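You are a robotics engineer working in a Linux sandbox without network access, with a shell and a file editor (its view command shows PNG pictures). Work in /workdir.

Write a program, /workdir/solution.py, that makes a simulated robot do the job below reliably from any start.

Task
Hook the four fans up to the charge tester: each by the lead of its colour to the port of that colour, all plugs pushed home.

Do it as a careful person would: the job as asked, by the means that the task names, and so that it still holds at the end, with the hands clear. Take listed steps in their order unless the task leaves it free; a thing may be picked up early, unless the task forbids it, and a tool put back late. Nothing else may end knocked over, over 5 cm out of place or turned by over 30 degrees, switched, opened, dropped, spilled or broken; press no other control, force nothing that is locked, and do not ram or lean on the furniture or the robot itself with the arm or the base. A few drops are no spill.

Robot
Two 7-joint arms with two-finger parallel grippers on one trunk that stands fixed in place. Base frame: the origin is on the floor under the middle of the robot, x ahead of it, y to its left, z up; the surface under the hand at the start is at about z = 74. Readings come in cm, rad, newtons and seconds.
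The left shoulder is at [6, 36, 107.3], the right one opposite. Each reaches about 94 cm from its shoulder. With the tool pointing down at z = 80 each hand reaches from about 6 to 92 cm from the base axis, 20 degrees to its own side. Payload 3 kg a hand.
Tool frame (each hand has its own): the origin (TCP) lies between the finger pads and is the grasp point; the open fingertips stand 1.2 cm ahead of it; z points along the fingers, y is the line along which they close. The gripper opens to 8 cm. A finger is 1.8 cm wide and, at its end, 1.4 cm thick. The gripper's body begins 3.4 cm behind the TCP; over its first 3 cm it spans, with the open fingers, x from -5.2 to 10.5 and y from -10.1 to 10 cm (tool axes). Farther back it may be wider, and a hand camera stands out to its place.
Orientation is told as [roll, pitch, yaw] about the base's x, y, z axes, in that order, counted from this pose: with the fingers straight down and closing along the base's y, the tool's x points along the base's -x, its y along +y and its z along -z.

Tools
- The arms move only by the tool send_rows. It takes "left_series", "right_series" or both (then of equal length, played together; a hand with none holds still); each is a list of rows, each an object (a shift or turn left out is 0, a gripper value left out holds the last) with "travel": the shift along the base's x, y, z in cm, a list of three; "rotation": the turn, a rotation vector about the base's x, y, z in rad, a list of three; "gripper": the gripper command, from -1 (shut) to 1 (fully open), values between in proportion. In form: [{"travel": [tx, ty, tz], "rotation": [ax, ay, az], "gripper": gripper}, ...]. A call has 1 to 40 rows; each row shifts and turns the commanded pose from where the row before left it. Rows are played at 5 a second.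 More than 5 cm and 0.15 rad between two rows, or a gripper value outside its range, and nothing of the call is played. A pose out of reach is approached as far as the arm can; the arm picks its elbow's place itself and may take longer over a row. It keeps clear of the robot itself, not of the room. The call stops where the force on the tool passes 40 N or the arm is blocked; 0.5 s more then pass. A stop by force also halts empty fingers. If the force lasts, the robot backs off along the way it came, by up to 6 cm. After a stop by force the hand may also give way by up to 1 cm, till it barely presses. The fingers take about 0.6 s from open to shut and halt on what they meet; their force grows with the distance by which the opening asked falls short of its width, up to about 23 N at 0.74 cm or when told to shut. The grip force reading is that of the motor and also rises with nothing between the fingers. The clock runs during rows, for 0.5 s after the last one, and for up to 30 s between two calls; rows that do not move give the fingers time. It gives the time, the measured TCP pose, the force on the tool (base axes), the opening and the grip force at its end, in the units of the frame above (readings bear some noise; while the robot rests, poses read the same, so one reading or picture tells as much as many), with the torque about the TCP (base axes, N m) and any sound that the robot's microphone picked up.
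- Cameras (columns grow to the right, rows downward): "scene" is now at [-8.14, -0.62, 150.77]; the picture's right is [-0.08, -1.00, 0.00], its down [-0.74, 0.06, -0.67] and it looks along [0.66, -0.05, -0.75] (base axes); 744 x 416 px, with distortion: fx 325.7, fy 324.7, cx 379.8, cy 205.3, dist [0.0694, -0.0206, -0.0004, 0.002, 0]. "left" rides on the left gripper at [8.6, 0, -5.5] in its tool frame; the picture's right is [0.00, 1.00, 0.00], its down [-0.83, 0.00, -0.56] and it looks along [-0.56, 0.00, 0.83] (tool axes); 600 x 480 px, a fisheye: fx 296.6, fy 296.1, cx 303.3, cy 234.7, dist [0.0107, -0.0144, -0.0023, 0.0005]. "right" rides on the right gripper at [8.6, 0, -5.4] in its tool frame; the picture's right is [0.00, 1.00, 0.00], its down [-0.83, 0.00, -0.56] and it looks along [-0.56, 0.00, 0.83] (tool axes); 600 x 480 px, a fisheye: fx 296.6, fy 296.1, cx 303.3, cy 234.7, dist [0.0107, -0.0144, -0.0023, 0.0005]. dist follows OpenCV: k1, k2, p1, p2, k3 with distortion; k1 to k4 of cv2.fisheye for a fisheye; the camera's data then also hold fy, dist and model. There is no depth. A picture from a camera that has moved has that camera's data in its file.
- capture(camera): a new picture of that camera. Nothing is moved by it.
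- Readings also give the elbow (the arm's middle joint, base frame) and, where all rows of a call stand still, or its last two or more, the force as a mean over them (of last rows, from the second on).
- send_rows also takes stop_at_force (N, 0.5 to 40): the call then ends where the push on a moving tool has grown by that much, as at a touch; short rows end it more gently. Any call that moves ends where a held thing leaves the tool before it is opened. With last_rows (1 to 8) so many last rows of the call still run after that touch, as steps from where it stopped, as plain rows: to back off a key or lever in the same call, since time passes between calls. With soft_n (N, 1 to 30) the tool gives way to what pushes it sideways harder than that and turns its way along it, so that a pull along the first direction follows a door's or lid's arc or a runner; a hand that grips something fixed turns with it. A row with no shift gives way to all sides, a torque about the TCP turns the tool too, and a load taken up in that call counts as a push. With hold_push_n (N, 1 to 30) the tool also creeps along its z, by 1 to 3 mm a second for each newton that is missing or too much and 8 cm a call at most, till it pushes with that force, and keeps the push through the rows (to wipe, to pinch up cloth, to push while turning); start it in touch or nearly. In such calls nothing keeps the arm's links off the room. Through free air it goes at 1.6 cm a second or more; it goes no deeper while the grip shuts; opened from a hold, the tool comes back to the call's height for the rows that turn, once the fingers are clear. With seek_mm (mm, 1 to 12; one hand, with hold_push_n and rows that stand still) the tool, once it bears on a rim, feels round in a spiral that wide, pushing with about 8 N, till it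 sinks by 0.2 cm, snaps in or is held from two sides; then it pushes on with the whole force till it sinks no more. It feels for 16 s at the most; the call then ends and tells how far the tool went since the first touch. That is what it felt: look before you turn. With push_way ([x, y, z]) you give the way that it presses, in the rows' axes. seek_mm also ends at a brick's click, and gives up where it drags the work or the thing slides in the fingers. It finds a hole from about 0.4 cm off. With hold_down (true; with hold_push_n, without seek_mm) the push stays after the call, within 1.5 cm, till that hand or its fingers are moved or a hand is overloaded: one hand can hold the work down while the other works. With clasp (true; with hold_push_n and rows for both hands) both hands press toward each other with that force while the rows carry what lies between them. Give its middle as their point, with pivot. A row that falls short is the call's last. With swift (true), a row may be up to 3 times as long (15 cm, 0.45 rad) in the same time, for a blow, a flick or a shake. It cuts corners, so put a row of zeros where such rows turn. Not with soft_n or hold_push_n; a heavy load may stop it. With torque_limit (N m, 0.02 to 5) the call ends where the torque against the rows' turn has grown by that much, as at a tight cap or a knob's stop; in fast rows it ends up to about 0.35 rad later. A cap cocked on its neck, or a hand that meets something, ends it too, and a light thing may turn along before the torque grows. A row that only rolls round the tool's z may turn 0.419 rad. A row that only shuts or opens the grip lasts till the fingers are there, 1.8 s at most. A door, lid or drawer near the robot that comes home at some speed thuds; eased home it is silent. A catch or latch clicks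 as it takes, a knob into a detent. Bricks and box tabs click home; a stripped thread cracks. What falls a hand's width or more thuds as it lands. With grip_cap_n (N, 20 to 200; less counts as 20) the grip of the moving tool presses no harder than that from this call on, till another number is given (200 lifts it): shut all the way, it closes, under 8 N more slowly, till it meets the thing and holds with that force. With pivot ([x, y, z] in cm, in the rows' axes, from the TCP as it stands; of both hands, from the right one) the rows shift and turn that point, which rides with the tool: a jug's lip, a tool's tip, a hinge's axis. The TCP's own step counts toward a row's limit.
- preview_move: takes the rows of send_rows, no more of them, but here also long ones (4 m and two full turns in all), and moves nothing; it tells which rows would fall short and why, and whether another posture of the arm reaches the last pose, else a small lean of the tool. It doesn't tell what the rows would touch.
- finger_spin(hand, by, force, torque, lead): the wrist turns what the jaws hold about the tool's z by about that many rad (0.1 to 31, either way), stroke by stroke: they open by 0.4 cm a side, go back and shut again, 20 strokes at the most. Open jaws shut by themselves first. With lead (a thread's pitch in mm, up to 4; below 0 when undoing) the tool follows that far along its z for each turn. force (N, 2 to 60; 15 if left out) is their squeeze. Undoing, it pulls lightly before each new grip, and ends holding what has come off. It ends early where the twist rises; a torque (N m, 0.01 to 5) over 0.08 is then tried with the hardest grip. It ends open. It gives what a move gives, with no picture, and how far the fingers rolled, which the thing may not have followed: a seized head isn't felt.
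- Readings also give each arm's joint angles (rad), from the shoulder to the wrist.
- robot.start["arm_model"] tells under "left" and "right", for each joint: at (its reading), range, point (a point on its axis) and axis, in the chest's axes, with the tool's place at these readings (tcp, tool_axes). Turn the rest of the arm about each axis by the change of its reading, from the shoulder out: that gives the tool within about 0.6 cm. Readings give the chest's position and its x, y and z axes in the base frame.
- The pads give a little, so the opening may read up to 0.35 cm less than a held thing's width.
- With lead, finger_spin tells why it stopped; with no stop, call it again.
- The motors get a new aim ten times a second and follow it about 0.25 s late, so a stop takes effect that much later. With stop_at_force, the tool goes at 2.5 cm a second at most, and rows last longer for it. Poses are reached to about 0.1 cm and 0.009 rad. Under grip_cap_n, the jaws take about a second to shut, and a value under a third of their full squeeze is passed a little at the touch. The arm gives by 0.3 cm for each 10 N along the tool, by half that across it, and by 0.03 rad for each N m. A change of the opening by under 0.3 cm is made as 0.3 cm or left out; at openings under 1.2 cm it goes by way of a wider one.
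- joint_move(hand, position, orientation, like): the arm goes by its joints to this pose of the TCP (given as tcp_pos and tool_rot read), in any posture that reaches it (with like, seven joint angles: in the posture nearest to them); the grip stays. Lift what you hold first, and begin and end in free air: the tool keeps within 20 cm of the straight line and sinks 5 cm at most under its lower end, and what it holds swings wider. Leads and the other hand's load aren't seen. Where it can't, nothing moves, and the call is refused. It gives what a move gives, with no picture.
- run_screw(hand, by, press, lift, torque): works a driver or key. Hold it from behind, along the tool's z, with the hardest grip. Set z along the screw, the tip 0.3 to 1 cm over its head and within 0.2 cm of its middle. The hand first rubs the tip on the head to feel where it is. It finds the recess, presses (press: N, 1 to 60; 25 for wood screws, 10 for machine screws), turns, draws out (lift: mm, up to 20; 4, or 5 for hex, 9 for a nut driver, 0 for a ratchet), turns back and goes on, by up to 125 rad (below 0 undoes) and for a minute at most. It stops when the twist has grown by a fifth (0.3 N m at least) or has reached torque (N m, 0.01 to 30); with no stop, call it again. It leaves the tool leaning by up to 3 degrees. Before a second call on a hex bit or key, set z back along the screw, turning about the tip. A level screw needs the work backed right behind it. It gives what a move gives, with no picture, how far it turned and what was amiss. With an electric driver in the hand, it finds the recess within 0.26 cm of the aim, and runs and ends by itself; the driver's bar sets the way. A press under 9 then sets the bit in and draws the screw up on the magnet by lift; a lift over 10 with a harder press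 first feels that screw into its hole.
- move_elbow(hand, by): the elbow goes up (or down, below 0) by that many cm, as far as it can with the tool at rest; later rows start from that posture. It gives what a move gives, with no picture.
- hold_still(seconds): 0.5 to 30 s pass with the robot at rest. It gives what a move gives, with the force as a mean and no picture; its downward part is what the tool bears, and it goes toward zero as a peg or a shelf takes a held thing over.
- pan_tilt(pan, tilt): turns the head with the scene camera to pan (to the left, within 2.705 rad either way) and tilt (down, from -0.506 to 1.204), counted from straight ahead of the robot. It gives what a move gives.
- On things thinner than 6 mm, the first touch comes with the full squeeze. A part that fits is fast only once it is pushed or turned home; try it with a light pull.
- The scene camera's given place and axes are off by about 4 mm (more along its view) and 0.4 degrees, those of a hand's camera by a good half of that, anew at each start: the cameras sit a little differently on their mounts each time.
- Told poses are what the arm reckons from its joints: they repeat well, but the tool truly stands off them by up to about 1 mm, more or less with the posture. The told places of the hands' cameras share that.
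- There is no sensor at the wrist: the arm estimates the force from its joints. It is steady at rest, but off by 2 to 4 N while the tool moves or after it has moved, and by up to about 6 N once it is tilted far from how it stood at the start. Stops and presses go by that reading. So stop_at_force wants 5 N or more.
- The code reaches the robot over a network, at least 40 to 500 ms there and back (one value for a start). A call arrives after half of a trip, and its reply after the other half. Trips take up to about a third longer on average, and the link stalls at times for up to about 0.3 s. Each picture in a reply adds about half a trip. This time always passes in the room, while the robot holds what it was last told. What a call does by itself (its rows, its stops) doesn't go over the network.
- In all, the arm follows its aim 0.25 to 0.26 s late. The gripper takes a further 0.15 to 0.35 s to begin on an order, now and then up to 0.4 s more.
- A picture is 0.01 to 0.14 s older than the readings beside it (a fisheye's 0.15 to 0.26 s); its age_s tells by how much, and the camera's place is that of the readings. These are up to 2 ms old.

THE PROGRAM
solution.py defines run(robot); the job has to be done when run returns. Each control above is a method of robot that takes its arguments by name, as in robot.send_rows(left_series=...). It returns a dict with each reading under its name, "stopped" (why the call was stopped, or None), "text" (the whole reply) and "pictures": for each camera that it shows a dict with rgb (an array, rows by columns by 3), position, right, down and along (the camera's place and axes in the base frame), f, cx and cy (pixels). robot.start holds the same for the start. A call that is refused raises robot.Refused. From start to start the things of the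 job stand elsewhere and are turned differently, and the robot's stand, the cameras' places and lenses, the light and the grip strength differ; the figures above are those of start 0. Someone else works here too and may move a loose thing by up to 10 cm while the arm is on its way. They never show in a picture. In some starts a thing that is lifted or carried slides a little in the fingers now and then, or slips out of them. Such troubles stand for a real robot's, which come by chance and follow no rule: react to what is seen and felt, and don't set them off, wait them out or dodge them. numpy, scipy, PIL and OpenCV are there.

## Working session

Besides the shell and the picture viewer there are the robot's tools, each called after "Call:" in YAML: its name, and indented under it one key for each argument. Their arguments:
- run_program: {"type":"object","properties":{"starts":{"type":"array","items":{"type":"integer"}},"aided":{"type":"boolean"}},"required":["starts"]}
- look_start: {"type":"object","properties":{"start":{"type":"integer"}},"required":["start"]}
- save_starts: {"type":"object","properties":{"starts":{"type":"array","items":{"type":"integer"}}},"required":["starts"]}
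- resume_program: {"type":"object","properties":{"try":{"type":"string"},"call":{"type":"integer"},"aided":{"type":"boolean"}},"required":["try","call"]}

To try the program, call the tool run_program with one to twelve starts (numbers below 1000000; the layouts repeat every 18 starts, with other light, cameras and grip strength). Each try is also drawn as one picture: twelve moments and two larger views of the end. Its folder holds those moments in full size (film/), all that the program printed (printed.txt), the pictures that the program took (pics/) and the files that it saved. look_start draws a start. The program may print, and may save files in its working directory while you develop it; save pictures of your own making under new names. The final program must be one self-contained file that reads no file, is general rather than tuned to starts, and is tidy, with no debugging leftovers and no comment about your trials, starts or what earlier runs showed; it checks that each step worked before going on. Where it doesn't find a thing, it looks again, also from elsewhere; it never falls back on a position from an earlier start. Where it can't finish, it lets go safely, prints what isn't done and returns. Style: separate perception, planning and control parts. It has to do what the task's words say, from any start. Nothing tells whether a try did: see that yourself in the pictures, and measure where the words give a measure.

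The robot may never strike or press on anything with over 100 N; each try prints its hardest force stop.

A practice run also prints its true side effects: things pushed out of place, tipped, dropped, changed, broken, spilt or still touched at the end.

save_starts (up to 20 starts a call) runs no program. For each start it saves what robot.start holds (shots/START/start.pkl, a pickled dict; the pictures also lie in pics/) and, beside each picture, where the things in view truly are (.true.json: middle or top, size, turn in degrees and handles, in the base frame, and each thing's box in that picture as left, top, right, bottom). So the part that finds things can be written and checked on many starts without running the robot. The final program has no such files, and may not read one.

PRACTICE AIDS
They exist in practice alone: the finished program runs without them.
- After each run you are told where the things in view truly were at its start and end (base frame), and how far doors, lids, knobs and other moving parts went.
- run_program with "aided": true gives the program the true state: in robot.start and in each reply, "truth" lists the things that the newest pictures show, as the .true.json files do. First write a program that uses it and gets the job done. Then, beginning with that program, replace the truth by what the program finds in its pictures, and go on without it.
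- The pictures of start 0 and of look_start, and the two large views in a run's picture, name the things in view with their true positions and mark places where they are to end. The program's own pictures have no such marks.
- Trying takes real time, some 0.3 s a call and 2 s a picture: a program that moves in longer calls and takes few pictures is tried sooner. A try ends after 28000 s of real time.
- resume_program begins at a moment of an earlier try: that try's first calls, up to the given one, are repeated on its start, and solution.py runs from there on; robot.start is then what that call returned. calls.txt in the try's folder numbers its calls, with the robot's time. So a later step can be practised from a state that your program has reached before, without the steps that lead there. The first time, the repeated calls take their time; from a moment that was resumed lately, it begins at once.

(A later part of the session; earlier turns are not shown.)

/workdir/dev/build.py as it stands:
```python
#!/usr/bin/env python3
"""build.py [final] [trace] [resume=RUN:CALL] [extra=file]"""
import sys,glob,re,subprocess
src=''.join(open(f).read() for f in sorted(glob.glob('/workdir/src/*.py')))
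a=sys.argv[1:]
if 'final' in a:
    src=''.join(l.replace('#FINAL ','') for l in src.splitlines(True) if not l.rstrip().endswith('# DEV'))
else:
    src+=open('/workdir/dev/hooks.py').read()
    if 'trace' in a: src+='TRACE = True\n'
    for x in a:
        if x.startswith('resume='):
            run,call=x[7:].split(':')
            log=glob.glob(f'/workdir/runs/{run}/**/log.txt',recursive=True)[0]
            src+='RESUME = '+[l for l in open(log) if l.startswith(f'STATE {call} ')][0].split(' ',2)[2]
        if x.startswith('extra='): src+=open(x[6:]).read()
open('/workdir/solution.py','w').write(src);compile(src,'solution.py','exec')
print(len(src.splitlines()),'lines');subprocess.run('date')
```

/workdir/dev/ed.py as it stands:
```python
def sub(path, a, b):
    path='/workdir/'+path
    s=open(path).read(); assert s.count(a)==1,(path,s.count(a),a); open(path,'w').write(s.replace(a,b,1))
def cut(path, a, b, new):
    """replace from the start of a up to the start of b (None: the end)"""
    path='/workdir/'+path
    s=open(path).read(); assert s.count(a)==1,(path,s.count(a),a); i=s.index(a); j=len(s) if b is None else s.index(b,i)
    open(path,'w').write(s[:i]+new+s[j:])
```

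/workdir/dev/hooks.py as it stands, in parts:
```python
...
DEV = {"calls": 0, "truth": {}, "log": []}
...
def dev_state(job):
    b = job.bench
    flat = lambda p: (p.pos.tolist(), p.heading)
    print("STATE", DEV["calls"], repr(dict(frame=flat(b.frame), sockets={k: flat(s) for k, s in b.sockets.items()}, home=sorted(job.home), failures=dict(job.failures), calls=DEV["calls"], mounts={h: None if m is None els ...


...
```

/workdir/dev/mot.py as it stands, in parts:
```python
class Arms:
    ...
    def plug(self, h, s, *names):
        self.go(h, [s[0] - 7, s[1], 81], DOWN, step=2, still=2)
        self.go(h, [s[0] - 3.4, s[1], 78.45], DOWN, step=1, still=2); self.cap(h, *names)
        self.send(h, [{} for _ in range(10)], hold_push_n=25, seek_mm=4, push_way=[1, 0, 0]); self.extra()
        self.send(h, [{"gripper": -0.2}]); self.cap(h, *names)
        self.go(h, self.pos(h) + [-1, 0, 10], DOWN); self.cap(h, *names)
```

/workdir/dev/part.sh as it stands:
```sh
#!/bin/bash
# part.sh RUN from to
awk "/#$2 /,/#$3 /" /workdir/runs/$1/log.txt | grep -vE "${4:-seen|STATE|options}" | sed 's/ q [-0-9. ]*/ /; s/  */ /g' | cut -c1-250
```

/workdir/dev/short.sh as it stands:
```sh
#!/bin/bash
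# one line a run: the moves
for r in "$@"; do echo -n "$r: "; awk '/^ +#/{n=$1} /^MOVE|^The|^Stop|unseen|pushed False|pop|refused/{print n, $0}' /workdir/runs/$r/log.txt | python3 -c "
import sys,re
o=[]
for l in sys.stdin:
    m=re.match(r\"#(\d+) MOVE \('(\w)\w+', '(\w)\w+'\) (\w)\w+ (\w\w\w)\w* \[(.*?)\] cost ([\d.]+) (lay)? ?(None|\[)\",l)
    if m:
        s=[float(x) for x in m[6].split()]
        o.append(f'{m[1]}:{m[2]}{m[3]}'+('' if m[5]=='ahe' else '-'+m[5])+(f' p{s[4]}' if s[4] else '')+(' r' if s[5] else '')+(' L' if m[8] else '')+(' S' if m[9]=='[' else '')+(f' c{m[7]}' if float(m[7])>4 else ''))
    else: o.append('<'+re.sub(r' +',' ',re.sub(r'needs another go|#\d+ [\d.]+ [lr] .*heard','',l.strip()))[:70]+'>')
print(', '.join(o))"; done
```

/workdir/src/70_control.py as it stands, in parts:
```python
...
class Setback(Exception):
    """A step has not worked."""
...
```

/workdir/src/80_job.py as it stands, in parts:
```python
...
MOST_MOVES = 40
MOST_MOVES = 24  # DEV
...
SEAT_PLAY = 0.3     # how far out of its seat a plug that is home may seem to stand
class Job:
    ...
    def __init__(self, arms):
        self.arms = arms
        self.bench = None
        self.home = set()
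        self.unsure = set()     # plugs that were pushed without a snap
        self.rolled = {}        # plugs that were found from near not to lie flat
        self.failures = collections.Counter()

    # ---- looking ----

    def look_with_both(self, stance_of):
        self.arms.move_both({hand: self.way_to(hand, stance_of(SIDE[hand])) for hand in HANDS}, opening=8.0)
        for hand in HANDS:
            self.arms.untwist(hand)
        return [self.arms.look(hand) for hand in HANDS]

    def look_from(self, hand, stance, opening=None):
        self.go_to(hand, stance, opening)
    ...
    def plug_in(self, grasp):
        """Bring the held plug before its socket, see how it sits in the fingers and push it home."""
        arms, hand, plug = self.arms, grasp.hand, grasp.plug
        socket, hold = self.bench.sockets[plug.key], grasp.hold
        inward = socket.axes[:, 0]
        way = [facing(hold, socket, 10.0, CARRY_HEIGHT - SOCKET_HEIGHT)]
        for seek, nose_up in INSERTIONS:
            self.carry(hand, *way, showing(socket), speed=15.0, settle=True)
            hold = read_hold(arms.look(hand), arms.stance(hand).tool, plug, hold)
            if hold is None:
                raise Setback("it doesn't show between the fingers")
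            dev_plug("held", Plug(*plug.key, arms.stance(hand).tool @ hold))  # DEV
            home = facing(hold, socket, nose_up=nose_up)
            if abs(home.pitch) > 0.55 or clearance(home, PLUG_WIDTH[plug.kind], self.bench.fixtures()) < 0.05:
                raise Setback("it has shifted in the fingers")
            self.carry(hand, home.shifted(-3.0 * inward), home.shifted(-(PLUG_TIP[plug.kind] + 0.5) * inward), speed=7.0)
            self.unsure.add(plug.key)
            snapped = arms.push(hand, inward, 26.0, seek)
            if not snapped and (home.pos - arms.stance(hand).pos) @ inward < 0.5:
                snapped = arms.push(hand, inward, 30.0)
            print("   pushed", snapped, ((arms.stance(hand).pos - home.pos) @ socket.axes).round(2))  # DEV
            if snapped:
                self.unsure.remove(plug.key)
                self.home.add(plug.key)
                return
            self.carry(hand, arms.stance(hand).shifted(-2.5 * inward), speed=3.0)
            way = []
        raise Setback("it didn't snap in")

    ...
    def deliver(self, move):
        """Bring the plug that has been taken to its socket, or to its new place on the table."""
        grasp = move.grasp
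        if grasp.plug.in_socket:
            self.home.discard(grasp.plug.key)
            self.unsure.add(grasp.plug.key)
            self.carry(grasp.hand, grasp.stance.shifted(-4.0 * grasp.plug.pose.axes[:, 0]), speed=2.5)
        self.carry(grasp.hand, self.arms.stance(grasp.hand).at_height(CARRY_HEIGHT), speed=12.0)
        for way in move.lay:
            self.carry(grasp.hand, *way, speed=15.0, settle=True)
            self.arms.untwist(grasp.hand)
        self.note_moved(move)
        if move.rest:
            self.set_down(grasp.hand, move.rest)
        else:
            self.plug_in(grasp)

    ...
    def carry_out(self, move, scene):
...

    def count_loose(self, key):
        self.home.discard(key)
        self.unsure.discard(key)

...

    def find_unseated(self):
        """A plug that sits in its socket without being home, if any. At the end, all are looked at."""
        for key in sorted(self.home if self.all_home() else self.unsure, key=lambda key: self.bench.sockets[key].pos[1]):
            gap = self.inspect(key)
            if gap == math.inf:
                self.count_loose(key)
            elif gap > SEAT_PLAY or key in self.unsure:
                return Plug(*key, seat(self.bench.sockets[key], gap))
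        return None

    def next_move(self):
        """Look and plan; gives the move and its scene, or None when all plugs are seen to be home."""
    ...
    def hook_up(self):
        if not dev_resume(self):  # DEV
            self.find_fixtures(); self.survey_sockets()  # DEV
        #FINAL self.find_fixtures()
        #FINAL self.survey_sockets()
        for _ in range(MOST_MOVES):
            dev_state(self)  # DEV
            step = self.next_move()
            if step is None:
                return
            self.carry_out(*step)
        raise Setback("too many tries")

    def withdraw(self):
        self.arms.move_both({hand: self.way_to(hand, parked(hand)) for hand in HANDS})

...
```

```bash
cd /workdir/dev; awk '/^ +#/{n=$1} /seat..\x27pink\x27, \x27narrow/{printf "%s %s %s %s; ", n,$4,$5,$6}' ../runs/033_start58/log.txt; echo; grep -n "heard" ../runs/033_start58/log.txt | sed 's/\[.*heard/heard/' | cut -c1-80;  bash part.sh 033_start58 294 306 "STATE|seat|seen|options|look" | cut -c1-230;  bash part.sh 032_start58 172 178 "STATE|seat|seen|options|look" | cut -c1-300
```

```text
#215 0.097 0.68 -0.27; #227 0.11 0.71 -0.26; #245 0.094 0.74 -0.31; #256 0.099 0.74 -0.28; #275 0.117 0.8 -0.29; #291 0.106 0.83 -0.28; #310 0.101 0.73 -0.28; #325 0.115 0.68 -0.3; #341 0.104 0.76 -0.3; 
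113:     #270 703.4 r heard: snap stopped in row 10 (right hand): it sank and be
145:     #286 745.8 r heard: snap stopped in row 10 (right hand): it sank and be
241:     #336 861.7 r heard: snap stopped in row 10 (right hand): it sank and be
273:     #352 903.4 r heard: snap stopped in row 10 (right hand): it sank and be
 close ('yellow', 'wide') [ 48.3 -61.6 74.5] -98 rise 2 0.014 true-est [-0.36 0.04 0.18] dyaw -1 tilt 98 z [73.9, 75.5]
MOVE ('yellow', 'wide') right ahead [ 48.36 -61.21 75.33 -1.71 0. 0. ] cost 2.7 lay None
 #295 766.6 r [48.4, -61.22, 81.06] [0.005, -0.005, -1.714] F [-0.3, 0.3, -0.3] 3.04 0.0 
 #296 770.1 r [48.38, -61.21, 75.31] [0.003, 0.003, -1.714] F [-1.2, 0.7, -0.9] 3.04 0.1 
 #297 771.3 r [48.37, -61.21, 75.31] [0.003, 0.003, -1.714] F [-1.5, 0.5, -1.0] 1.64 24.1 
 #298 773.2 r [48.33, -61.2, 83.01] [0.003, 0.003, -1.714] F [-1.0, 0.1, -2.6] 1.64 23.8 
 #299 775.2 r [48.39, -61.18, 90.78] [-0.005, 0.002, -1.707] F [0.1, -0.6, -0.7] 1.64 23.7 
 untwist
 #300 776.9 r [48.34, -61.21, 90.78] [-0.005, 0.002, -1.707] F [-2.1, -1.4, -1.5] 1.64 23.7 
 #301 781.0 r [47.18, -60.28, 126.81] [-0.002, 0.002, -1.164] F [-0.6, 0.1, -3.5] 1.64 23.7 
 #302 789.0 r [44.23, -18.2, 99.78] [0.002, 0.0, 1.571] F [-0.3, 0.9, -0.9] 1.64 24.3 
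 #303 793.0 r [51.2, -9.85, 78.68] [-0.003, -0.005, 0.007] F [0.7, 1.1, -0.8] 1.64 23.6 
 hold misfit 0.011 [-0.3 -0.02 0.23] [-0.003 -0.291 0.006]
 held ('yellow', 'wide') [51.3 -9.9 78.1] 0 rise 17 0.000 true-est [-0.01 0.05 -0.19] dyaw 1 tilt 109 z [76.7, 79.2]
The wide yellow plug needs another go: it has shifted in the fingers.
 #305 796.0 r [48.35, -9.88, 76.25] [-0.002, 0.004, 0.007] F [0.3, 1.3, -1.0] 1.64 24.2 
 #306 797.1 r [48.35, -9.89, 76.25] [0.007, 0.002, 0.007] F [0.2, 0.6, -1.4] 3.04 0.0 
 #172 420.5 l [44.27, 36.63, 82.99] [0.002, -0.007, 1.418] F [-1.4, 2.1, -2.5] 1.24 24.5 
 #173 424.3 l [51.23, 29.4, 78.59] [0.0, 0.002, 0.011] F [-0.5, 0.7, -0.5] 1.24 24.3 
 hold misfit 0.008 [-0.09 -0.02 0.14] [-0.002 0.01 0.008]
 held ('pink', 'narrow') [51.5 29.4 77.9] 1 rise -1 0.000 true-est [-0.09 -0. -0.1 ] dyaw 0 tilt 90 z [77.3, 78.4]
 #175 426.9 l [59.18, 29.37, 78.26] [-0.002, -0.039, 0.002] F [-2.1, 1.2, -0.4] 1.24 24.0 
 #176 436.5 l [60.62, 29.49, 78.45] [-0.011, 0.023, -0.018] F [-3.2, 1.6, -1.1] 1.24 23.6 the left tool went since the first touch: [0.6, 0.13, 0.16] heard: snap stopped in row 10 (left hand): it sank and bears again, or is held from two sides
 pushed True [0.09 0.06 0.21]
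 #177 437.6 l [60.63, 29.49, 78.46] [-0.011, 0.023, -0.018] F [-2.3, 1.6, -0.9] 2.64 0.1 
 #178 439.4 l [60.64, 29.51, 85.96] [-0.011, 0.023, -0.018] F [-0.3, 0.7, 0.4] 2.64 0.0 
```

```bash
cd /workdir/dev; awk '/^ +#/{n=$1} /seat..\x27pink\x27, \x27narrow/{printf "%s %s %s %s; ", n,$4,$5,$6}' ../runs/032_start58/log.txt; echo; python3 - <<'E'
from ed import sub, cut
P='src/80_job.py'
cut(P,'''        for _ in range(MOST_MOVES):''','''    def withdraw(self''','''        for moves_made in itertools.count():
            dev_state(self)  # DEV
            step = self.next_move()
            if step is None:
                return
            if moves_made == MOST_MOVES:
                raise Setback("too many tries")
            self.carry_out(*step)

''')
sub(P,'''            elif gap > SEAT_PLAY or key in self.unsure:
''','''            elif gap > SEAT_PLAY or key in self.unsure:
                self.count_unsure(key)
''')
sub(P,'''            self.home.discard(grasp.plug.key)
            self.unsure.add(grasp.plug.key)
''','''            self.count_unsure(grasp.plug.key)
''')
sub(P,'''            self.unsure.add(plug.key)
''','''            self.count_unsure(plug.key)
''')
sub(P,'''                self.unsure.remove(plug.key)
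                self.home.add(plug.key)
''','''                self.count_home(plug.key)
''')
cut(P,'''    def count_loose(self''','''    def find_unseated''','')
sub(P,'''    # ---- looking ----
''','''    def count_home(self, key):
        self.unsure.discard(key)
        self.home.add(key)

    def count_unsure(self, key):
        self.home.discard(key)
        self.unsure.add(key)

    def count_loose(self, key):
        self.home.discard(key)
        self.unsure.discard(key)

    def all_home(self):
        return len(self.home) == len(self.bench.sockets)

    # ---- looking ----
''')
E
python3 build.py
```

```text
#181 0.024 0.11 0.0; #193 0.034 0.17 0.03; #204 0.025 0.16 0.01; #215 0.026 0.17 0.01; 
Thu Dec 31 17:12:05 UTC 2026
1730 lines
```

Call:
run_program:
  starts: [72,73,75,76,78,80,81,82,83,84,87,88]
  aided: true

```text
start 72: the program ran to its end; ended at 525 s after 211 calls; force stops 0; side effects: none; picture: runs/034_start72/film.png
truly, at the start (base frame, cm): pink lead middle [57.4, -20.5, 74.3]; wide pink plug middle [63.2, 4.4, 74.6], turned -14.0 degrees; narrow pink plug middle [51.6, -45.3, 74.5], turned 164.0 degrees; green lead middle [42.8, -19.5, 74.2]; wide green plug middle [39.7, 5.9, 74.5], turned 7.0 degrees; narrow green plug middle [45.8, -44.8, 74.5], turned -173.0 degrees; yellow lead middle [61.2, 3.4, 74.2]; wide yellow plug middle [66.9, -21.5, 74.5], turned -167.0 degrees; narrow yellow plug middle [55.5, 28.3, 74.5], turned 13.0 degrees; blue lead middle [47.8, -13.0, 74.2]; wide blue plug middle [51.2, -38.4, 74.5], turned -175.0 degrees; narrow blue plug middle [44.1, 12.2, 74.5], turned 8.0 degrees
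truly, at the end (base frame, cm): pink lead middle [55.8, 7.2, 75.4]; wide pink plug middle [65.9, -9.6, 77.6], turned -90.0 degrees; narrow pink plug middle [65.8, 24.5, 77.6], turned -89.0 degrees; green lead middle [52.8, 6.6, 75.5]; wide green plug middle [65.9, 0.8, 77.6], turned -90.0 degrees; narrow green plug middle [65.7, 12.5, 77.6], turned -91.0 degrees; yellow lead middle [53.4, -19.6, 75.2]; wide yellow plug middle [65.9, -14.8, 77.6], turned -90.0 degrees; narrow yellow plug middle [65.8, -26.5, 77.6], turned -90.0 degrees; blue lead middle [55.6, -21.3, 75.7]; wide blue plug middle [65.9, -4.4, 77.6], turned -90.0 degrees; narrow blue plug middle [65.8, -38.5, 77.6], turned -92.0 degrees
[211] All four fans are hooked up.

start 73: the program ran to its end; ended at 585 s after 215 calls; force stops 0; side effects: none; picture: runs/034_start73/film.png
truly, at the start (base frame, cm): pink lead middle [46.4, -10.6, 74.2]; wide pink plug middle [47.2, 15.0, 74.5], turned -2.0 degrees; narrow pink plug middle [45.5, -36.0, 74.5], turned 178.0 degrees; green lead middle [33.9, 5.9, 74.2]; wide green plug middle [32.8, 31.5, 74.5], turned 3.0 degrees; narrow green plug middle [35.1, -19.5, 74.5], turned -177.0 degrees; yellow lead middle [56.0, -3.0, 74.2]; wide yellow plug middle [49.5, -27.8, 74.5], turned 166.0 degrees; narrow yellow plug middle [62.3, 21.7, 74.5], turned -15.0 degrees; blue lead middle [40.0, -4.0, 74.2]; wide blue plug middle [42.6, -29.5, 74.5], turned -174.0 degrees; narrow blue plug middle [37.5, 21.4, 74.5], turned 6.0 degrees
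truly, at the end (base frame, cm): pink lead middle [50.8, 12.1, 75.4]; wide pink plug middle [60.9, -4.6, 77.6], turned -90.0 degrees; narrow pink plug middle [60.8, 29.4, 77.6], turned -89.0 degrees; green lead middle [47.9, 11.4, 75.5]; wide green plug middle [60.9, 5.8, 77.6], turned -90.0 degrees; narrow green plug middle [60.8, 17.5, 77.6], turned -91.0 degrees; yellow lead middle [48.2, -17.0, 75.3]; wide yellow plug middle [60.9, -9.8, 77.6], turned -90.0 degrees; narrow yellow plug middle [60.8, -21.5, 77.6], turned -90.0 degrees; blue lead middle [50.6, -16.3, 75.8]; wide blue plug middle [60.9, 0.6, 77.6], turned -90.0 degrees; narrow blue plug middle [60.7, -33.5, 77.7], turned -89.0 degrees
[215] All four fans are hooked up.

start 75: the program ran to its end; ended at 542 s after 215 calls; force stops 0; side effects: none; picture: runs/034_start75/film.png
truly, at the start (base frame, cm): pink lead middle [46.8, -0.9, 74.2]; wide pink plug middle [41.9, 24.2, 74.5], turned 11.0 degrees; narrow pink plug middle [52.2, -25.6, 74.5], turned -169.0 degrees; green lead middle [33.4, -4.7, 74.2]; wide green plug middle [27.8, 20.2, 74.5], turned 14.0 degrees; narrow green plug middle [35.3, -29.7, 74.5], turned 173.0 degrees; yellow lead middle [50.9, -10.3, 74.3]; wide yellow plug middle [48.3, -35.7, 74.5], turned -176.0 degrees; narrow yellow plug middle [53.2, 14.8, 74.5], turned 0.0 degrees; blue lead middle [42.1, -11.9, 74.2]; wide blue plug middle [40.1, -37.4, 74.5], turned 175.0 degrees; narrow blue plug middle [42.5, 13.5, 74.5], turned 3.0 degrees
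truly, at the end (base frame, cm): pink lead middle [45.9, 7.1, 75.4]; wide pink plug middle [55.9, -9.6, 77.6], turned -90.0 degrees; narrow pink plug middle [55.8, 24.5, 77.6], turned -90.0 degrees; green lead middle [42.9, 6.6, 75.5]; wide green plug middle [55.9, 0.8, 77.6], turned -90.0 degrees; narrow green plug middle [55.8, 12.5, 77.6], turned -90.0 degrees; yellow lead middle [44.3, -23.7, 75.3]; wide yellow plug middle [55.9, -14.8, 77.6], turned -91.0 degrees; narrow yellow plug middle [55.7, -26.6, 77.6], turned -88.0 degrees; blue lead middle [45.6, -21.4, 75.7]; wide blue plug middle [55.9, -4.4, 77.6], turned -89.0 degrees; narrow blue plug middle [55.8, -38.5, 77.6], turned -90.0 degrees
[215] All four fans are hooked up.

start 76: the program ran to its end; ended at 730 s after 289 calls; force stops 0; side effects: none; picture: runs/034_start76/film.png
truly, at the start (base frame, cm): pink lead middle [57.8, -14.4, 74.3]; wide pink plug middle [60.9, 11.0, 74.5], turned -7.0 degrees; narrow pink plug middle [54.7, -39.7, 74.5], turned 174.0 degrees; green lead middle [42.8, 7.4, 74.2]; wide green plug middle [40.1, 32.8, 74.5], turned 6.0 degrees; narrow green plug middle [45.6, -18.0, 74.5], turned -174.0 degrees; yellow lead middle [60.4, -0.5, 74.2]; wide yellow plug middle [62.6, -25.9, 74.5], turned -176.0 degrees; narrow yellow plug middle [59.1, 24.9, 74.5], turned 0.0 degrees; blue lead middle [52.6, -7.8, 74.3]; wide blue plug middle [58.4, -32.5, 74.6], turned -162.0 degrees; narrow blue plug middle [49.6, 17.5, 74.5], turned 13.0 degrees
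truly, at the end (base frame, cm): pink lead middle [50.8, 12.5, 75.8]; wide pink plug middle [60.9, -4.6, 77.6], turned -90.0 degrees; narrow pink plug middle [60.8, 29.5, 77.6], turned -90.0 degrees; green lead middle [48.1, 13.3, 75.2]; wide green plug middle [60.9, 5.8, 77.6], turned -90.0 degrees; narrow green plug middle [60.8, 17.5, 77.6], turned -90.0 degrees; yellow lead middle [48.2, -15.9, 75.3]; wide yellow plug middle [60.9, -9.8, 77.6], turned -90.0 degrees; narrow yellow plug middle [60.8, -21.6, 77.6], turned -88.0 degrees; blue lead middle [50.6, -16.0, 75.4]; wide blue plug middle [60.9, 0.6, 77.6], turned -89.0 degrees; narrow blue plug middle [60.7, -33.4, 77.6], turned -92.0 degrees
[289] All four fans are hooked up.

start 78: the program ran to its end; ended at 543 s after 199 calls; force stops 0; side effects: none; picture: runs/034_start78/film.png
truly, at the start (base frame, cm): pink lead middle [61.9, 0.0, 74.4]; wide pink plug middle [63.5, 25.3, 74.5], turned 2.0 degrees; narrow pink plug middle [57.4, -25.0, 74.5], turned 167.0 degrees; green lead middle [60.9, -18.6, 74.3]; wide green plug middle [59.8, 6.8, 74.5], turned 0.0 degrees; narrow green plug middle [62.4, -44.0, 74.5], turned 179.0 degrees; yellow lead middle [66.4, -6.3, 74.3]; wide yellow plug middle [64.0, -31.8, 74.5], turned 176.0 degrees; narrow yellow plug middle [68.9, 19.0, 74.5], turned -5.0 degrees; blue lead middle [62.6, -9.7, 74.2]; wide blue plug middle [69.1, -34.4, 74.5], turned -169.0 degrees; narrow blue plug middle [56.4, 14.9, 74.5], turned 11.0 degrees
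truly, at the end (base frame, cm): pink lead middle [65.7, 7.2, 75.8]; wide pink plug middle [75.9, -9.6, 77.6], turned -90.0 degrees; narrow pink plug middle [75.8, 24.5, 77.6], turned -90.0 degrees; green lead middle [63.0, 7.8, 75.3]; wide green plug middle [75.9, 0.7, 77.6], turned -89.0 degrees; narrow green plug middle [75.8, 12.5, 77.6], turned -92.0 degrees; yellow lead middle [63.6, -18.6, 75.2]; wide yellow plug middle [75.9, -14.8, 77.6], turned -90.0 degrees; narrow yellow plug middle [75.8, -26.5, 77.6], turned -90.0 degrees; blue lead middle [65.6, -21.2, 75.7]; wide blue plug middle [75.9, -4.4, 77.6], turned -90.0 degrees; narrow blue plug middle [75.7, -38.5, 77.6], turned -92.0 degrees
[199] All four fans are hooked up.

start 80: the program ran to its end; ended at 615 s after 228 calls; force stops 0; side effects: none; picture: runs/034_start80/film.png
truly, at the start (base frame, cm): pink lead middle [58.4, 12.1, 74.2]; wide pink plug middle [56.4, 37.6, 74.5], turned 5.0 degrees; narrow pink plug middle [60.4, -13.3, 74.5], turned -176.0 degrees; green lead middle [46.4, -4.7, 74.3]; wide green plug middle [40.5, 19.6, 74.5], turned 30.0 degrees; narrow green plug middle [45.0, -29.7, 74.5], turned 175.0 degrees; yellow lead middle [54.7, -3.5, 74.2]; wide yellow plug middle [53.3, -29.0, 74.5], turned 177.0 degrees; narrow yellow plug middle [55.9, 22.0, 74.5], turned -3.0 degrees; blue lead middle [43.0, 5.0, 74.2]; wide blue plug middle [38.6, -20.2, 74.5], turned 170.0 degrees; narrow blue plug middle [47.7, 30.1, 74.5], turned -9.0 degrees
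truly, at the end (base frame, cm): pink lead middle [50.7, 17.4, 75.4]; wide pink plug middle [60.9, 0.4, 77.6], turned -91.0 degrees; narrow pink plug middle [60.7, 34.4, 77.6], turned -89.0 degrees; green lead middle [47.8, 16.8, 75.7]; wide green plug middle [60.9, 10.8, 77.6], turned -90.0 degrees; narrow green plug middle [60.8, 22.5, 77.6], turned -90.0 degrees; yellow lead middle [48.6, -7.9, 75.3]; wide yellow plug middle [60.9, -4.8, 77.6], turned -90.0 degrees; narrow yellow plug middle [60.8, -16.5, 77.6], turned -90.0 degrees; blue lead middle [50.6, -11.6, 75.8]; wide blue plug middle [60.9, 5.6, 77.6], turned -90.0 degrees; narrow blue plug middle [60.8, -28.5, 77.6], turned -90.0 degrees
[146] The wide green plug needs another go: it has shifted in the fingers.
[160] The wide green plug needs another go: it slipped out of the fingers.
[228] All four fans are hooked up.

start 81: the program ran to its end; ended at 608 s after 213 calls; force stops 0; side effects: none; picture: runs/034_start81/film.png
truly, at the start (base frame, cm): pink lead middle [54.1, -14.6, 74.2]; wide pink plug middle [56.8, 10.3, 74.5], turned 5.0 degrees; narrow pink plug middle [47.5, -39.0, 74.5], turned 170.0 degrees; green lead middle [40.6, -21.3, 74.2]; wide green plug middle [39.0, 4.3, 74.5], turned 3.0 degrees; narrow green plug middle [42.1, -46.7, 74.5], turned -177.0 degrees; yellow lead middle [54.5, -12.8, 74.3]; wide yellow plug middle [55.6, -38.4, 74.5], turned -178.0 degrees; narrow yellow plug middle [51.7, 12.5, 74.5], turned 5.0 degrees; blue lead middle [47.1, -13.4, 74.3]; wide blue plug middle [52.5, -38.1, 74.5], turned -157.0 degrees; narrow blue plug middle [44.1, 11.9, 74.5], turned 9.0 degrees
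truly, at the end (base frame, cm): pink lead middle [50.8, 2.2, 75.5]; wide pink plug middle [60.9, -14.6, 77.6], turned -90.0 degrees; narrow pink plug middle [60.8, 19.5, 77.6], turned -90.0 degrees; green lead middle [47.8, 1.4, 75.5]; wide green plug middle [60.9, -4.2, 77.6], turned -90.0 degrees; narrow green plug middle [60.8, 7.5, 77.6], turned -90.0 degrees; yellow lead middle [48.5, -25.1, 75.2]; wide yellow plug middle [60.9, -19.8, 77.6], turned -90.0 degrees; narrow yellow plug middle [60.8, -31.5, 77.6], turned -90.0 degrees; blue lead middle [50.6, -26.3, 75.6]; wide blue plug middle [60.9, -9.4, 77.6], turned -90.0 degrees; narrow blue plug middle [60.8, -43.5, 77.6], turned -90.0 degrees
[213] All four fans are hooked up.

start 82: the program ran to its end; ended at 509 s after 198 calls; force stops 0; side effects: none; picture: runs/034_start82/film.png
truly, at the start (base frame, cm): pink lead middle [60.6, 4.0, 74.2]; wide pink plug middle [61.5, 29.6, 74.5], turned -3.0 degrees; narrow pink plug middle [61.6, -21.4, 74.5], turned -173.0 degrees; green lead middle [48.8, -1.9, 74.2]; wide green plug middle [48.6, 23.7, 74.5], turned 0.0 degrees; narrow green plug middle [48.9, -27.3, 74.5], turned -180.0 degrees; yellow lead middle [64.5, 2.9, 74.2]; wide yellow plug middle [64.1, -22.7, 74.5], turned 180.0 degrees; narrow yellow plug middle [64.9, 28.4, 74.5], turned -1.0 degrees; blue lead middle [57.5, -2.8, 74.2]; wide blue plug middle [59.0, -28.4, 74.5], turned -177.0 degrees; narrow blue plug middle [56.3, 22.6, 74.5], turned 3.0 degrees
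truly, at the end (base frame, cm): pink lead middle [65.6, 12.2, 75.9]; wide pink plug middle [75.9, -4.6, 77.6], turned -90.0 degrees; narrow pink plug middle [75.8, 29.4, 77.6], turned -89.0 degrees; green lead middle [63.7, 14.4, 75.4]; wide green plug middle [75.9, 5.8, 77.6], turned -90.0 degrees; narrow green plug middle [75.8, 17.5, 77.6], turned -92.0 degrees; yellow lead middle [63.5, -13.6, 75.2]; wide yellow plug middle [75.9, -9.8, 77.6], turned -90.0 degrees; narrow yellow plug middle [75.8, -21.5, 77.6], turned -90.0 degrees; blue lead middle [65.6, -16.4, 75.7]; wide blue plug middle [75.9, 0.6, 77.6], turned -89.0 degrees; narrow blue plug middle [75.8, -33.5, 77.6], turned -90.0 degrees
[198] All four fans are hooked up.

start 83: the program ran to its end; ended at 593 s after 227 calls; force stops 0; side effects: none; picture: runs/034_start83/film.png
truly, at the start (base frame, cm): pink lead middle [56.2, -2.6, 74.2]; wide pink plug middle [50.2, 22.3, 74.5], turned 14.0 degrees; narrow pink plug middle [62.1, -27.4, 74.5], turned -167.0 degrees; green lead middle [41.3, 10.2, 74.2]; wide green plug middle [38.2, 35.7, 74.5], turned 7.0 degrees; narrow green plug middle [44.4, -15.0, 74.5], turned -173.0 degrees; yellow lead middle [57.8, 10.2, 74.2]; wide yellow plug middle [62.1, -15.0, 74.5], turned -170.0 degrees; narrow yellow plug middle [53.5, 35.3, 74.5], turned 10.0 degrees; blue lead middle [49.3, 9.9, 74.2]; wide blue plug middle [49.2, -15.7, 74.5], turned 180.0 degrees; narrow blue plug middle [49.5, 35.4, 74.5], turned 0.0 degrees
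truly, at the end (base frame, cm): pink lead middle [55.8, 12.2, 75.3]; wide pink plug middle [65.9, -4.6, 77.6], turned -90.0 degrees; narrow pink plug middle [65.8, 29.4, 77.6], turned -88.0 degrees; green lead middle [52.8, 11.3, 75.5]; wide green plug middle [65.9, 5.8, 77.6], turned -90.0 degrees; narrow green plug middle [65.8, 17.5, 77.7], turned -90.0 degrees; yellow lead middle [53.4, -17.3, 75.3]; wide yellow plug middle [65.9, -9.8, 77.6], turned -90.0 degrees; narrow yellow plug middle [65.8, -21.5, 77.6], turned -90.0 degrees; blue lead middle [55.6, -16.3, 75.8]; wide blue plug middle [65.9, 0.6, 77.6], turned -90.0 degrees; narrow blue plug middle [65.8, -33.5, 77.6], turned -90.0 degrees
[227] All four fans are hooked up.

start 84: the program ran to its end; ended at 774 s after 290 calls; force stops 0; side effects: none; picture: runs/034_start84/film.png
truly, at the start (base frame, cm): pink lead middle [63.4, -19.7, 74.4]; wide pink plug middle [63.7, 5.5, 74.5], turned 4.0 degrees; narrow pink plug middle [63.2, -44.7, 74.5], turned -166.0 degrees; green lead middle [40.2, 1.1, 74.2]; wide green plug middle [38.3, 26.7, 74.5], turned 4.0 degrees; narrow green plug middle [42.1, -24.3, 74.5], turned -176.0 degrees; yellow lead middle [63.9, -13.0, 74.3]; wide yellow plug middle [60.4, -38.2, 74.6], turned 170.0 degrees; narrow yellow plug middle [68.1, 12.1, 74.5], turned -10.0 degrees; blue lead middle [52.0, -12.9, 74.2]; wide blue plug middle [48.3, -38.2, 74.5], turned 172.0 degrees; narrow blue plug middle [55.8, 12.3, 74.5], turned -8.0 degrees
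truly, at the end (base frame, cm): pink lead middle [55.7, 2.3, 75.8]; wide pink plug middle [65.9, -14.6, 77.6], turned -92.0 degrees; narrow pink plug middle [65.8, 19.4, 77.6], turned -89.0 degrees; green lead middle [53.1, 3.1, 75.2]; wide green plug middle [65.9, -4.2, 77.6], turned -90.0 degrees; narrow green plug middle [65.8, 7.5, 77.6], turned -91.0 degrees; yellow lead middle [53.4, -25.2, 75.5]; wide yellow plug middle [65.8, -19.8, 77.7], turned -90.0 degrees; narrow yellow plug middle [65.8, -31.5, 77.6], turned -90.0 degrees; blue lead middle [55.8, -25.8, 75.4]; wide blue plug middle [65.9, -9.4, 77.6], turned -90.0 degrees; narrow blue plug middle [65.8, -43.5, 77.6], turned -90.0 degrees
[290] All four fans are hooked up.

start 87: the program ran to its end; ended at 507 s after 196 calls; force stops 0; side effects: none; picture: runs/034_start87/film.png
truly, at the start (base frame, cm): pink lead middle [52.9, 7.4, 74.2]; wide pink plug middle [50.9, 32.9, 74.5], turned 5.0 degrees; narrow pink plug middle [54.9, -18.0, 74.5], turned -175.0 degrees; green lead middle [45.1, 15.9, 74.2]; wide green plug middle [40.2, 41.0, 74.5], turned 11.0 degrees; narrow green plug middle [49.9, -9.1, 74.5], turned -169.0 degrees; yellow lead middle [62.6, 14.7, 74.2]; wide yellow plug middle [60.0, -10.8, 74.5], turned 174.0 degrees; narrow yellow plug middle [65.1, 40.0, 74.5], turned -6.0 degrees; blue lead middle [59.6, -0.2, 74.2]; wide blue plug middle [57.5, -25.7, 74.5], turned 175.0 degrees; narrow blue plug middle [61.7, 25.2, 74.5], turned -5.0 degrees
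truly, at the end (base frame, cm): pink lead middle [55.8, 22.1, 75.4]; wide pink plug middle [65.9, 5.4, 77.6], turned -90.0 degrees; narrow pink plug middle [65.8, 39.4, 77.6], turned -89.0 degrees; green lead middle [52.9, 21.3, 75.4]; wide green plug middle [65.9, 15.8, 77.6], turned -90.0 degrees; narrow green plug middle [65.8, 27.5, 77.6], turned -90.0 degrees; yellow lead middle [53.2, -5.6, 75.2]; wide yellow plug middle [65.9, 0.2, 77.6], turned -90.0 degrees; narrow yellow plug middle [65.7, -11.5, 77.5], turned -89.0 degrees; blue lead middle [55.6, -6.3, 75.7]; wide blue plug middle [65.9, 10.6, 77.6], turned -89.0 degrees; narrow blue plug middle [65.8, -23.5, 77.6], turned -90.0 degrees; scrap tray middle [62.3, -89.0, 75.5], turned -90.0 degrees
[196] All four fans are hooked up.

start 88: the program ran to its end; ended at 553 s after 213 calls; force stops 0; side effects: none; picture: runs/034_start88/film.png
truly, at the start (base frame, cm): pink lead middle [60.1, -4.1, 74.2]; wide pink plug middle [60.8, 21.5, 74.5], turned -2.0 degrees; narrow pink plug middle [59.3, -29.6, 74.5], turned 178.0 degrees; green lead middle [39.0, -24.3, 74.2]; wide green plug middle [36.6, 1.2, 74.5], turned 5.0 degrees; narrow green plug middle [41.3, -49.7, 74.5], turned -175.0 degrees; yellow lead middle [53.9, -13.0, 74.2]; wide yellow plug middle [54.8, -38.6, 74.5], turned -178.0 degrees; narrow yellow plug middle [52.9, 12.5, 74.5], turned 2.0 degrees; blue lead middle [50.1, -19.4, 74.2]; wide blue plug middle [51.3, -45.0, 74.5], turned -177.0 degrees; narrow blue plug middle [49.0, 6.1, 74.5], turned 3.0 degrees
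truly, at the end (base frame, cm): pink lead middle [50.8, 2.3, 75.4]; wide pink plug middle [60.9, -14.6, 77.6], turned -91.0 degrees; narrow pink plug middle [60.8, 19.5, 77.6], turned -89.0 degrees; green lead middle [47.8, 1.4, 75.5]; wide green plug middle [60.9, -4.2, 77.6], turned -90.0 degrees; narrow green plug middle [60.8, 7.5, 77.7], turned -90.0 degrees; yellow lead middle [48.9, -27.9, 75.3]; wide yellow plug middle [60.9, -19.8, 77.6], turned -90.0 degrees; narrow yellow plug middle [60.8, -31.5, 77.6], turned -89.0 degrees; blue lead middle [50.5, -26.3, 75.6]; wide blue plug middle [60.9, -9.4, 77.6], turned -89.0 degrees; narrow blue plug middle [60.8, -43.4, 77.6], turned -92.0 degrees
[213] All four fans are hooked up.
```

```bash
cd /workdir/dev; bash short.sh $(ls ../runs | grep ^034)
```

```text
034_start72: 27:yw r S c6.0, 42:pw p0.45 S c6.6, 57:yw L, 76:yn, 92:bw L, 111:bn, 127:pw L, 146:pn, 162:gw L, 182:gn
034_start73: 28:gn S c9.6, 43:bw S c5.6, 58:pw L, 78:pn, 94:yw L, 114:yn, 130:bw L, 150:bn, 166:gw L, 186:gn
034_start75: 28:gw S c4.7, 43:yw p-0.25 L, 64:yn, 81:pw L, 101:pn, 117:gw L, 137:gn, 153:bw S c5.7, 168:bw L, 187:bn p0.15
034_start76: 27:yw r S c5.5, 43:bw p-0.25 S c6.2, 59:pn S c10.0, 74:bw p0.45 S c7.4, 89:yw S c5.7, 104:pw p-0.25 S c7.0, 119:bw L, 138:bn, 155:yw L, <#171 unseen {('green', 'narrow')}>, 174:yn, 190:pw S c7.0, 205:gw L, 224:gn, 240:pw L, 260:pn
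034_start78: 27:yw S c5.3, 42:yw L, 61:yn, 77:bw L, 96:bn, 112:gw p-0.25 L, 132:gn, 149:pw p-0.45 L, 170:pn
034_start80: 27:pw L, 47:pn, 63:yw p-0.25 L, 83:yn, 100:bw L, 120:bn, 136:gw L, <#146 The wide green plug : it has shifted in the fingers.>, 155:gw S c6.6, <#160 The wide green plug : it slipped out of the fingers.>, 168:gw-rev S c8.5, 183:gw, 199:gn
034_start81: 28:pw r S c4.2, 43:bw-cor r S c7.5, 58:yw L, 77:yn, 93:bw L, 112:bn, 128:pw L, 148:pn, 164:gw L, 184:gn
034_start82: 27:yw-cor S c6.9, 42:yw L, 61:yn, 77:gw L, 96:gn, 112:bw p-0.25 L, 132:bn, 148:pw p-0.45 L, 169:pn
034_start83: 27:yw p0.45 S c6.6, 43:bw S c5.7, 58:pw-cor S c5.7, 73:pw L, 92:pn, 108:yw L, 127:yn, 143:bw L, 163:bn, 179:gw L, 198:gn
034_start84: 28:yw S c4.6, 43:pn r S c11.2, 58:yw S c5.5, 73:pn S c10.0, 88:yw S c11.8, 103:bw L, 122:bn, 138:pw-len S c13.8, 153:yw L, 172:yn, 188:pw S c14.1, 203:gw L, 223:gn, 239:pw p-0.25 L, 260:pn
034_start87: 27:yw S c6.2, 42:pw L, 63:pn, 79:yw L, 98:yn, 114:gw L, 133:gn, 149:bw p0.15 L, 168:bn
034_start88: 28:gw S, 43:pw-cor S c7.2, 58:yw L, 77:yn, 93:bw L, 112:bn, 128:pw L, 147:pn, 163:gw L, 183:gn
```

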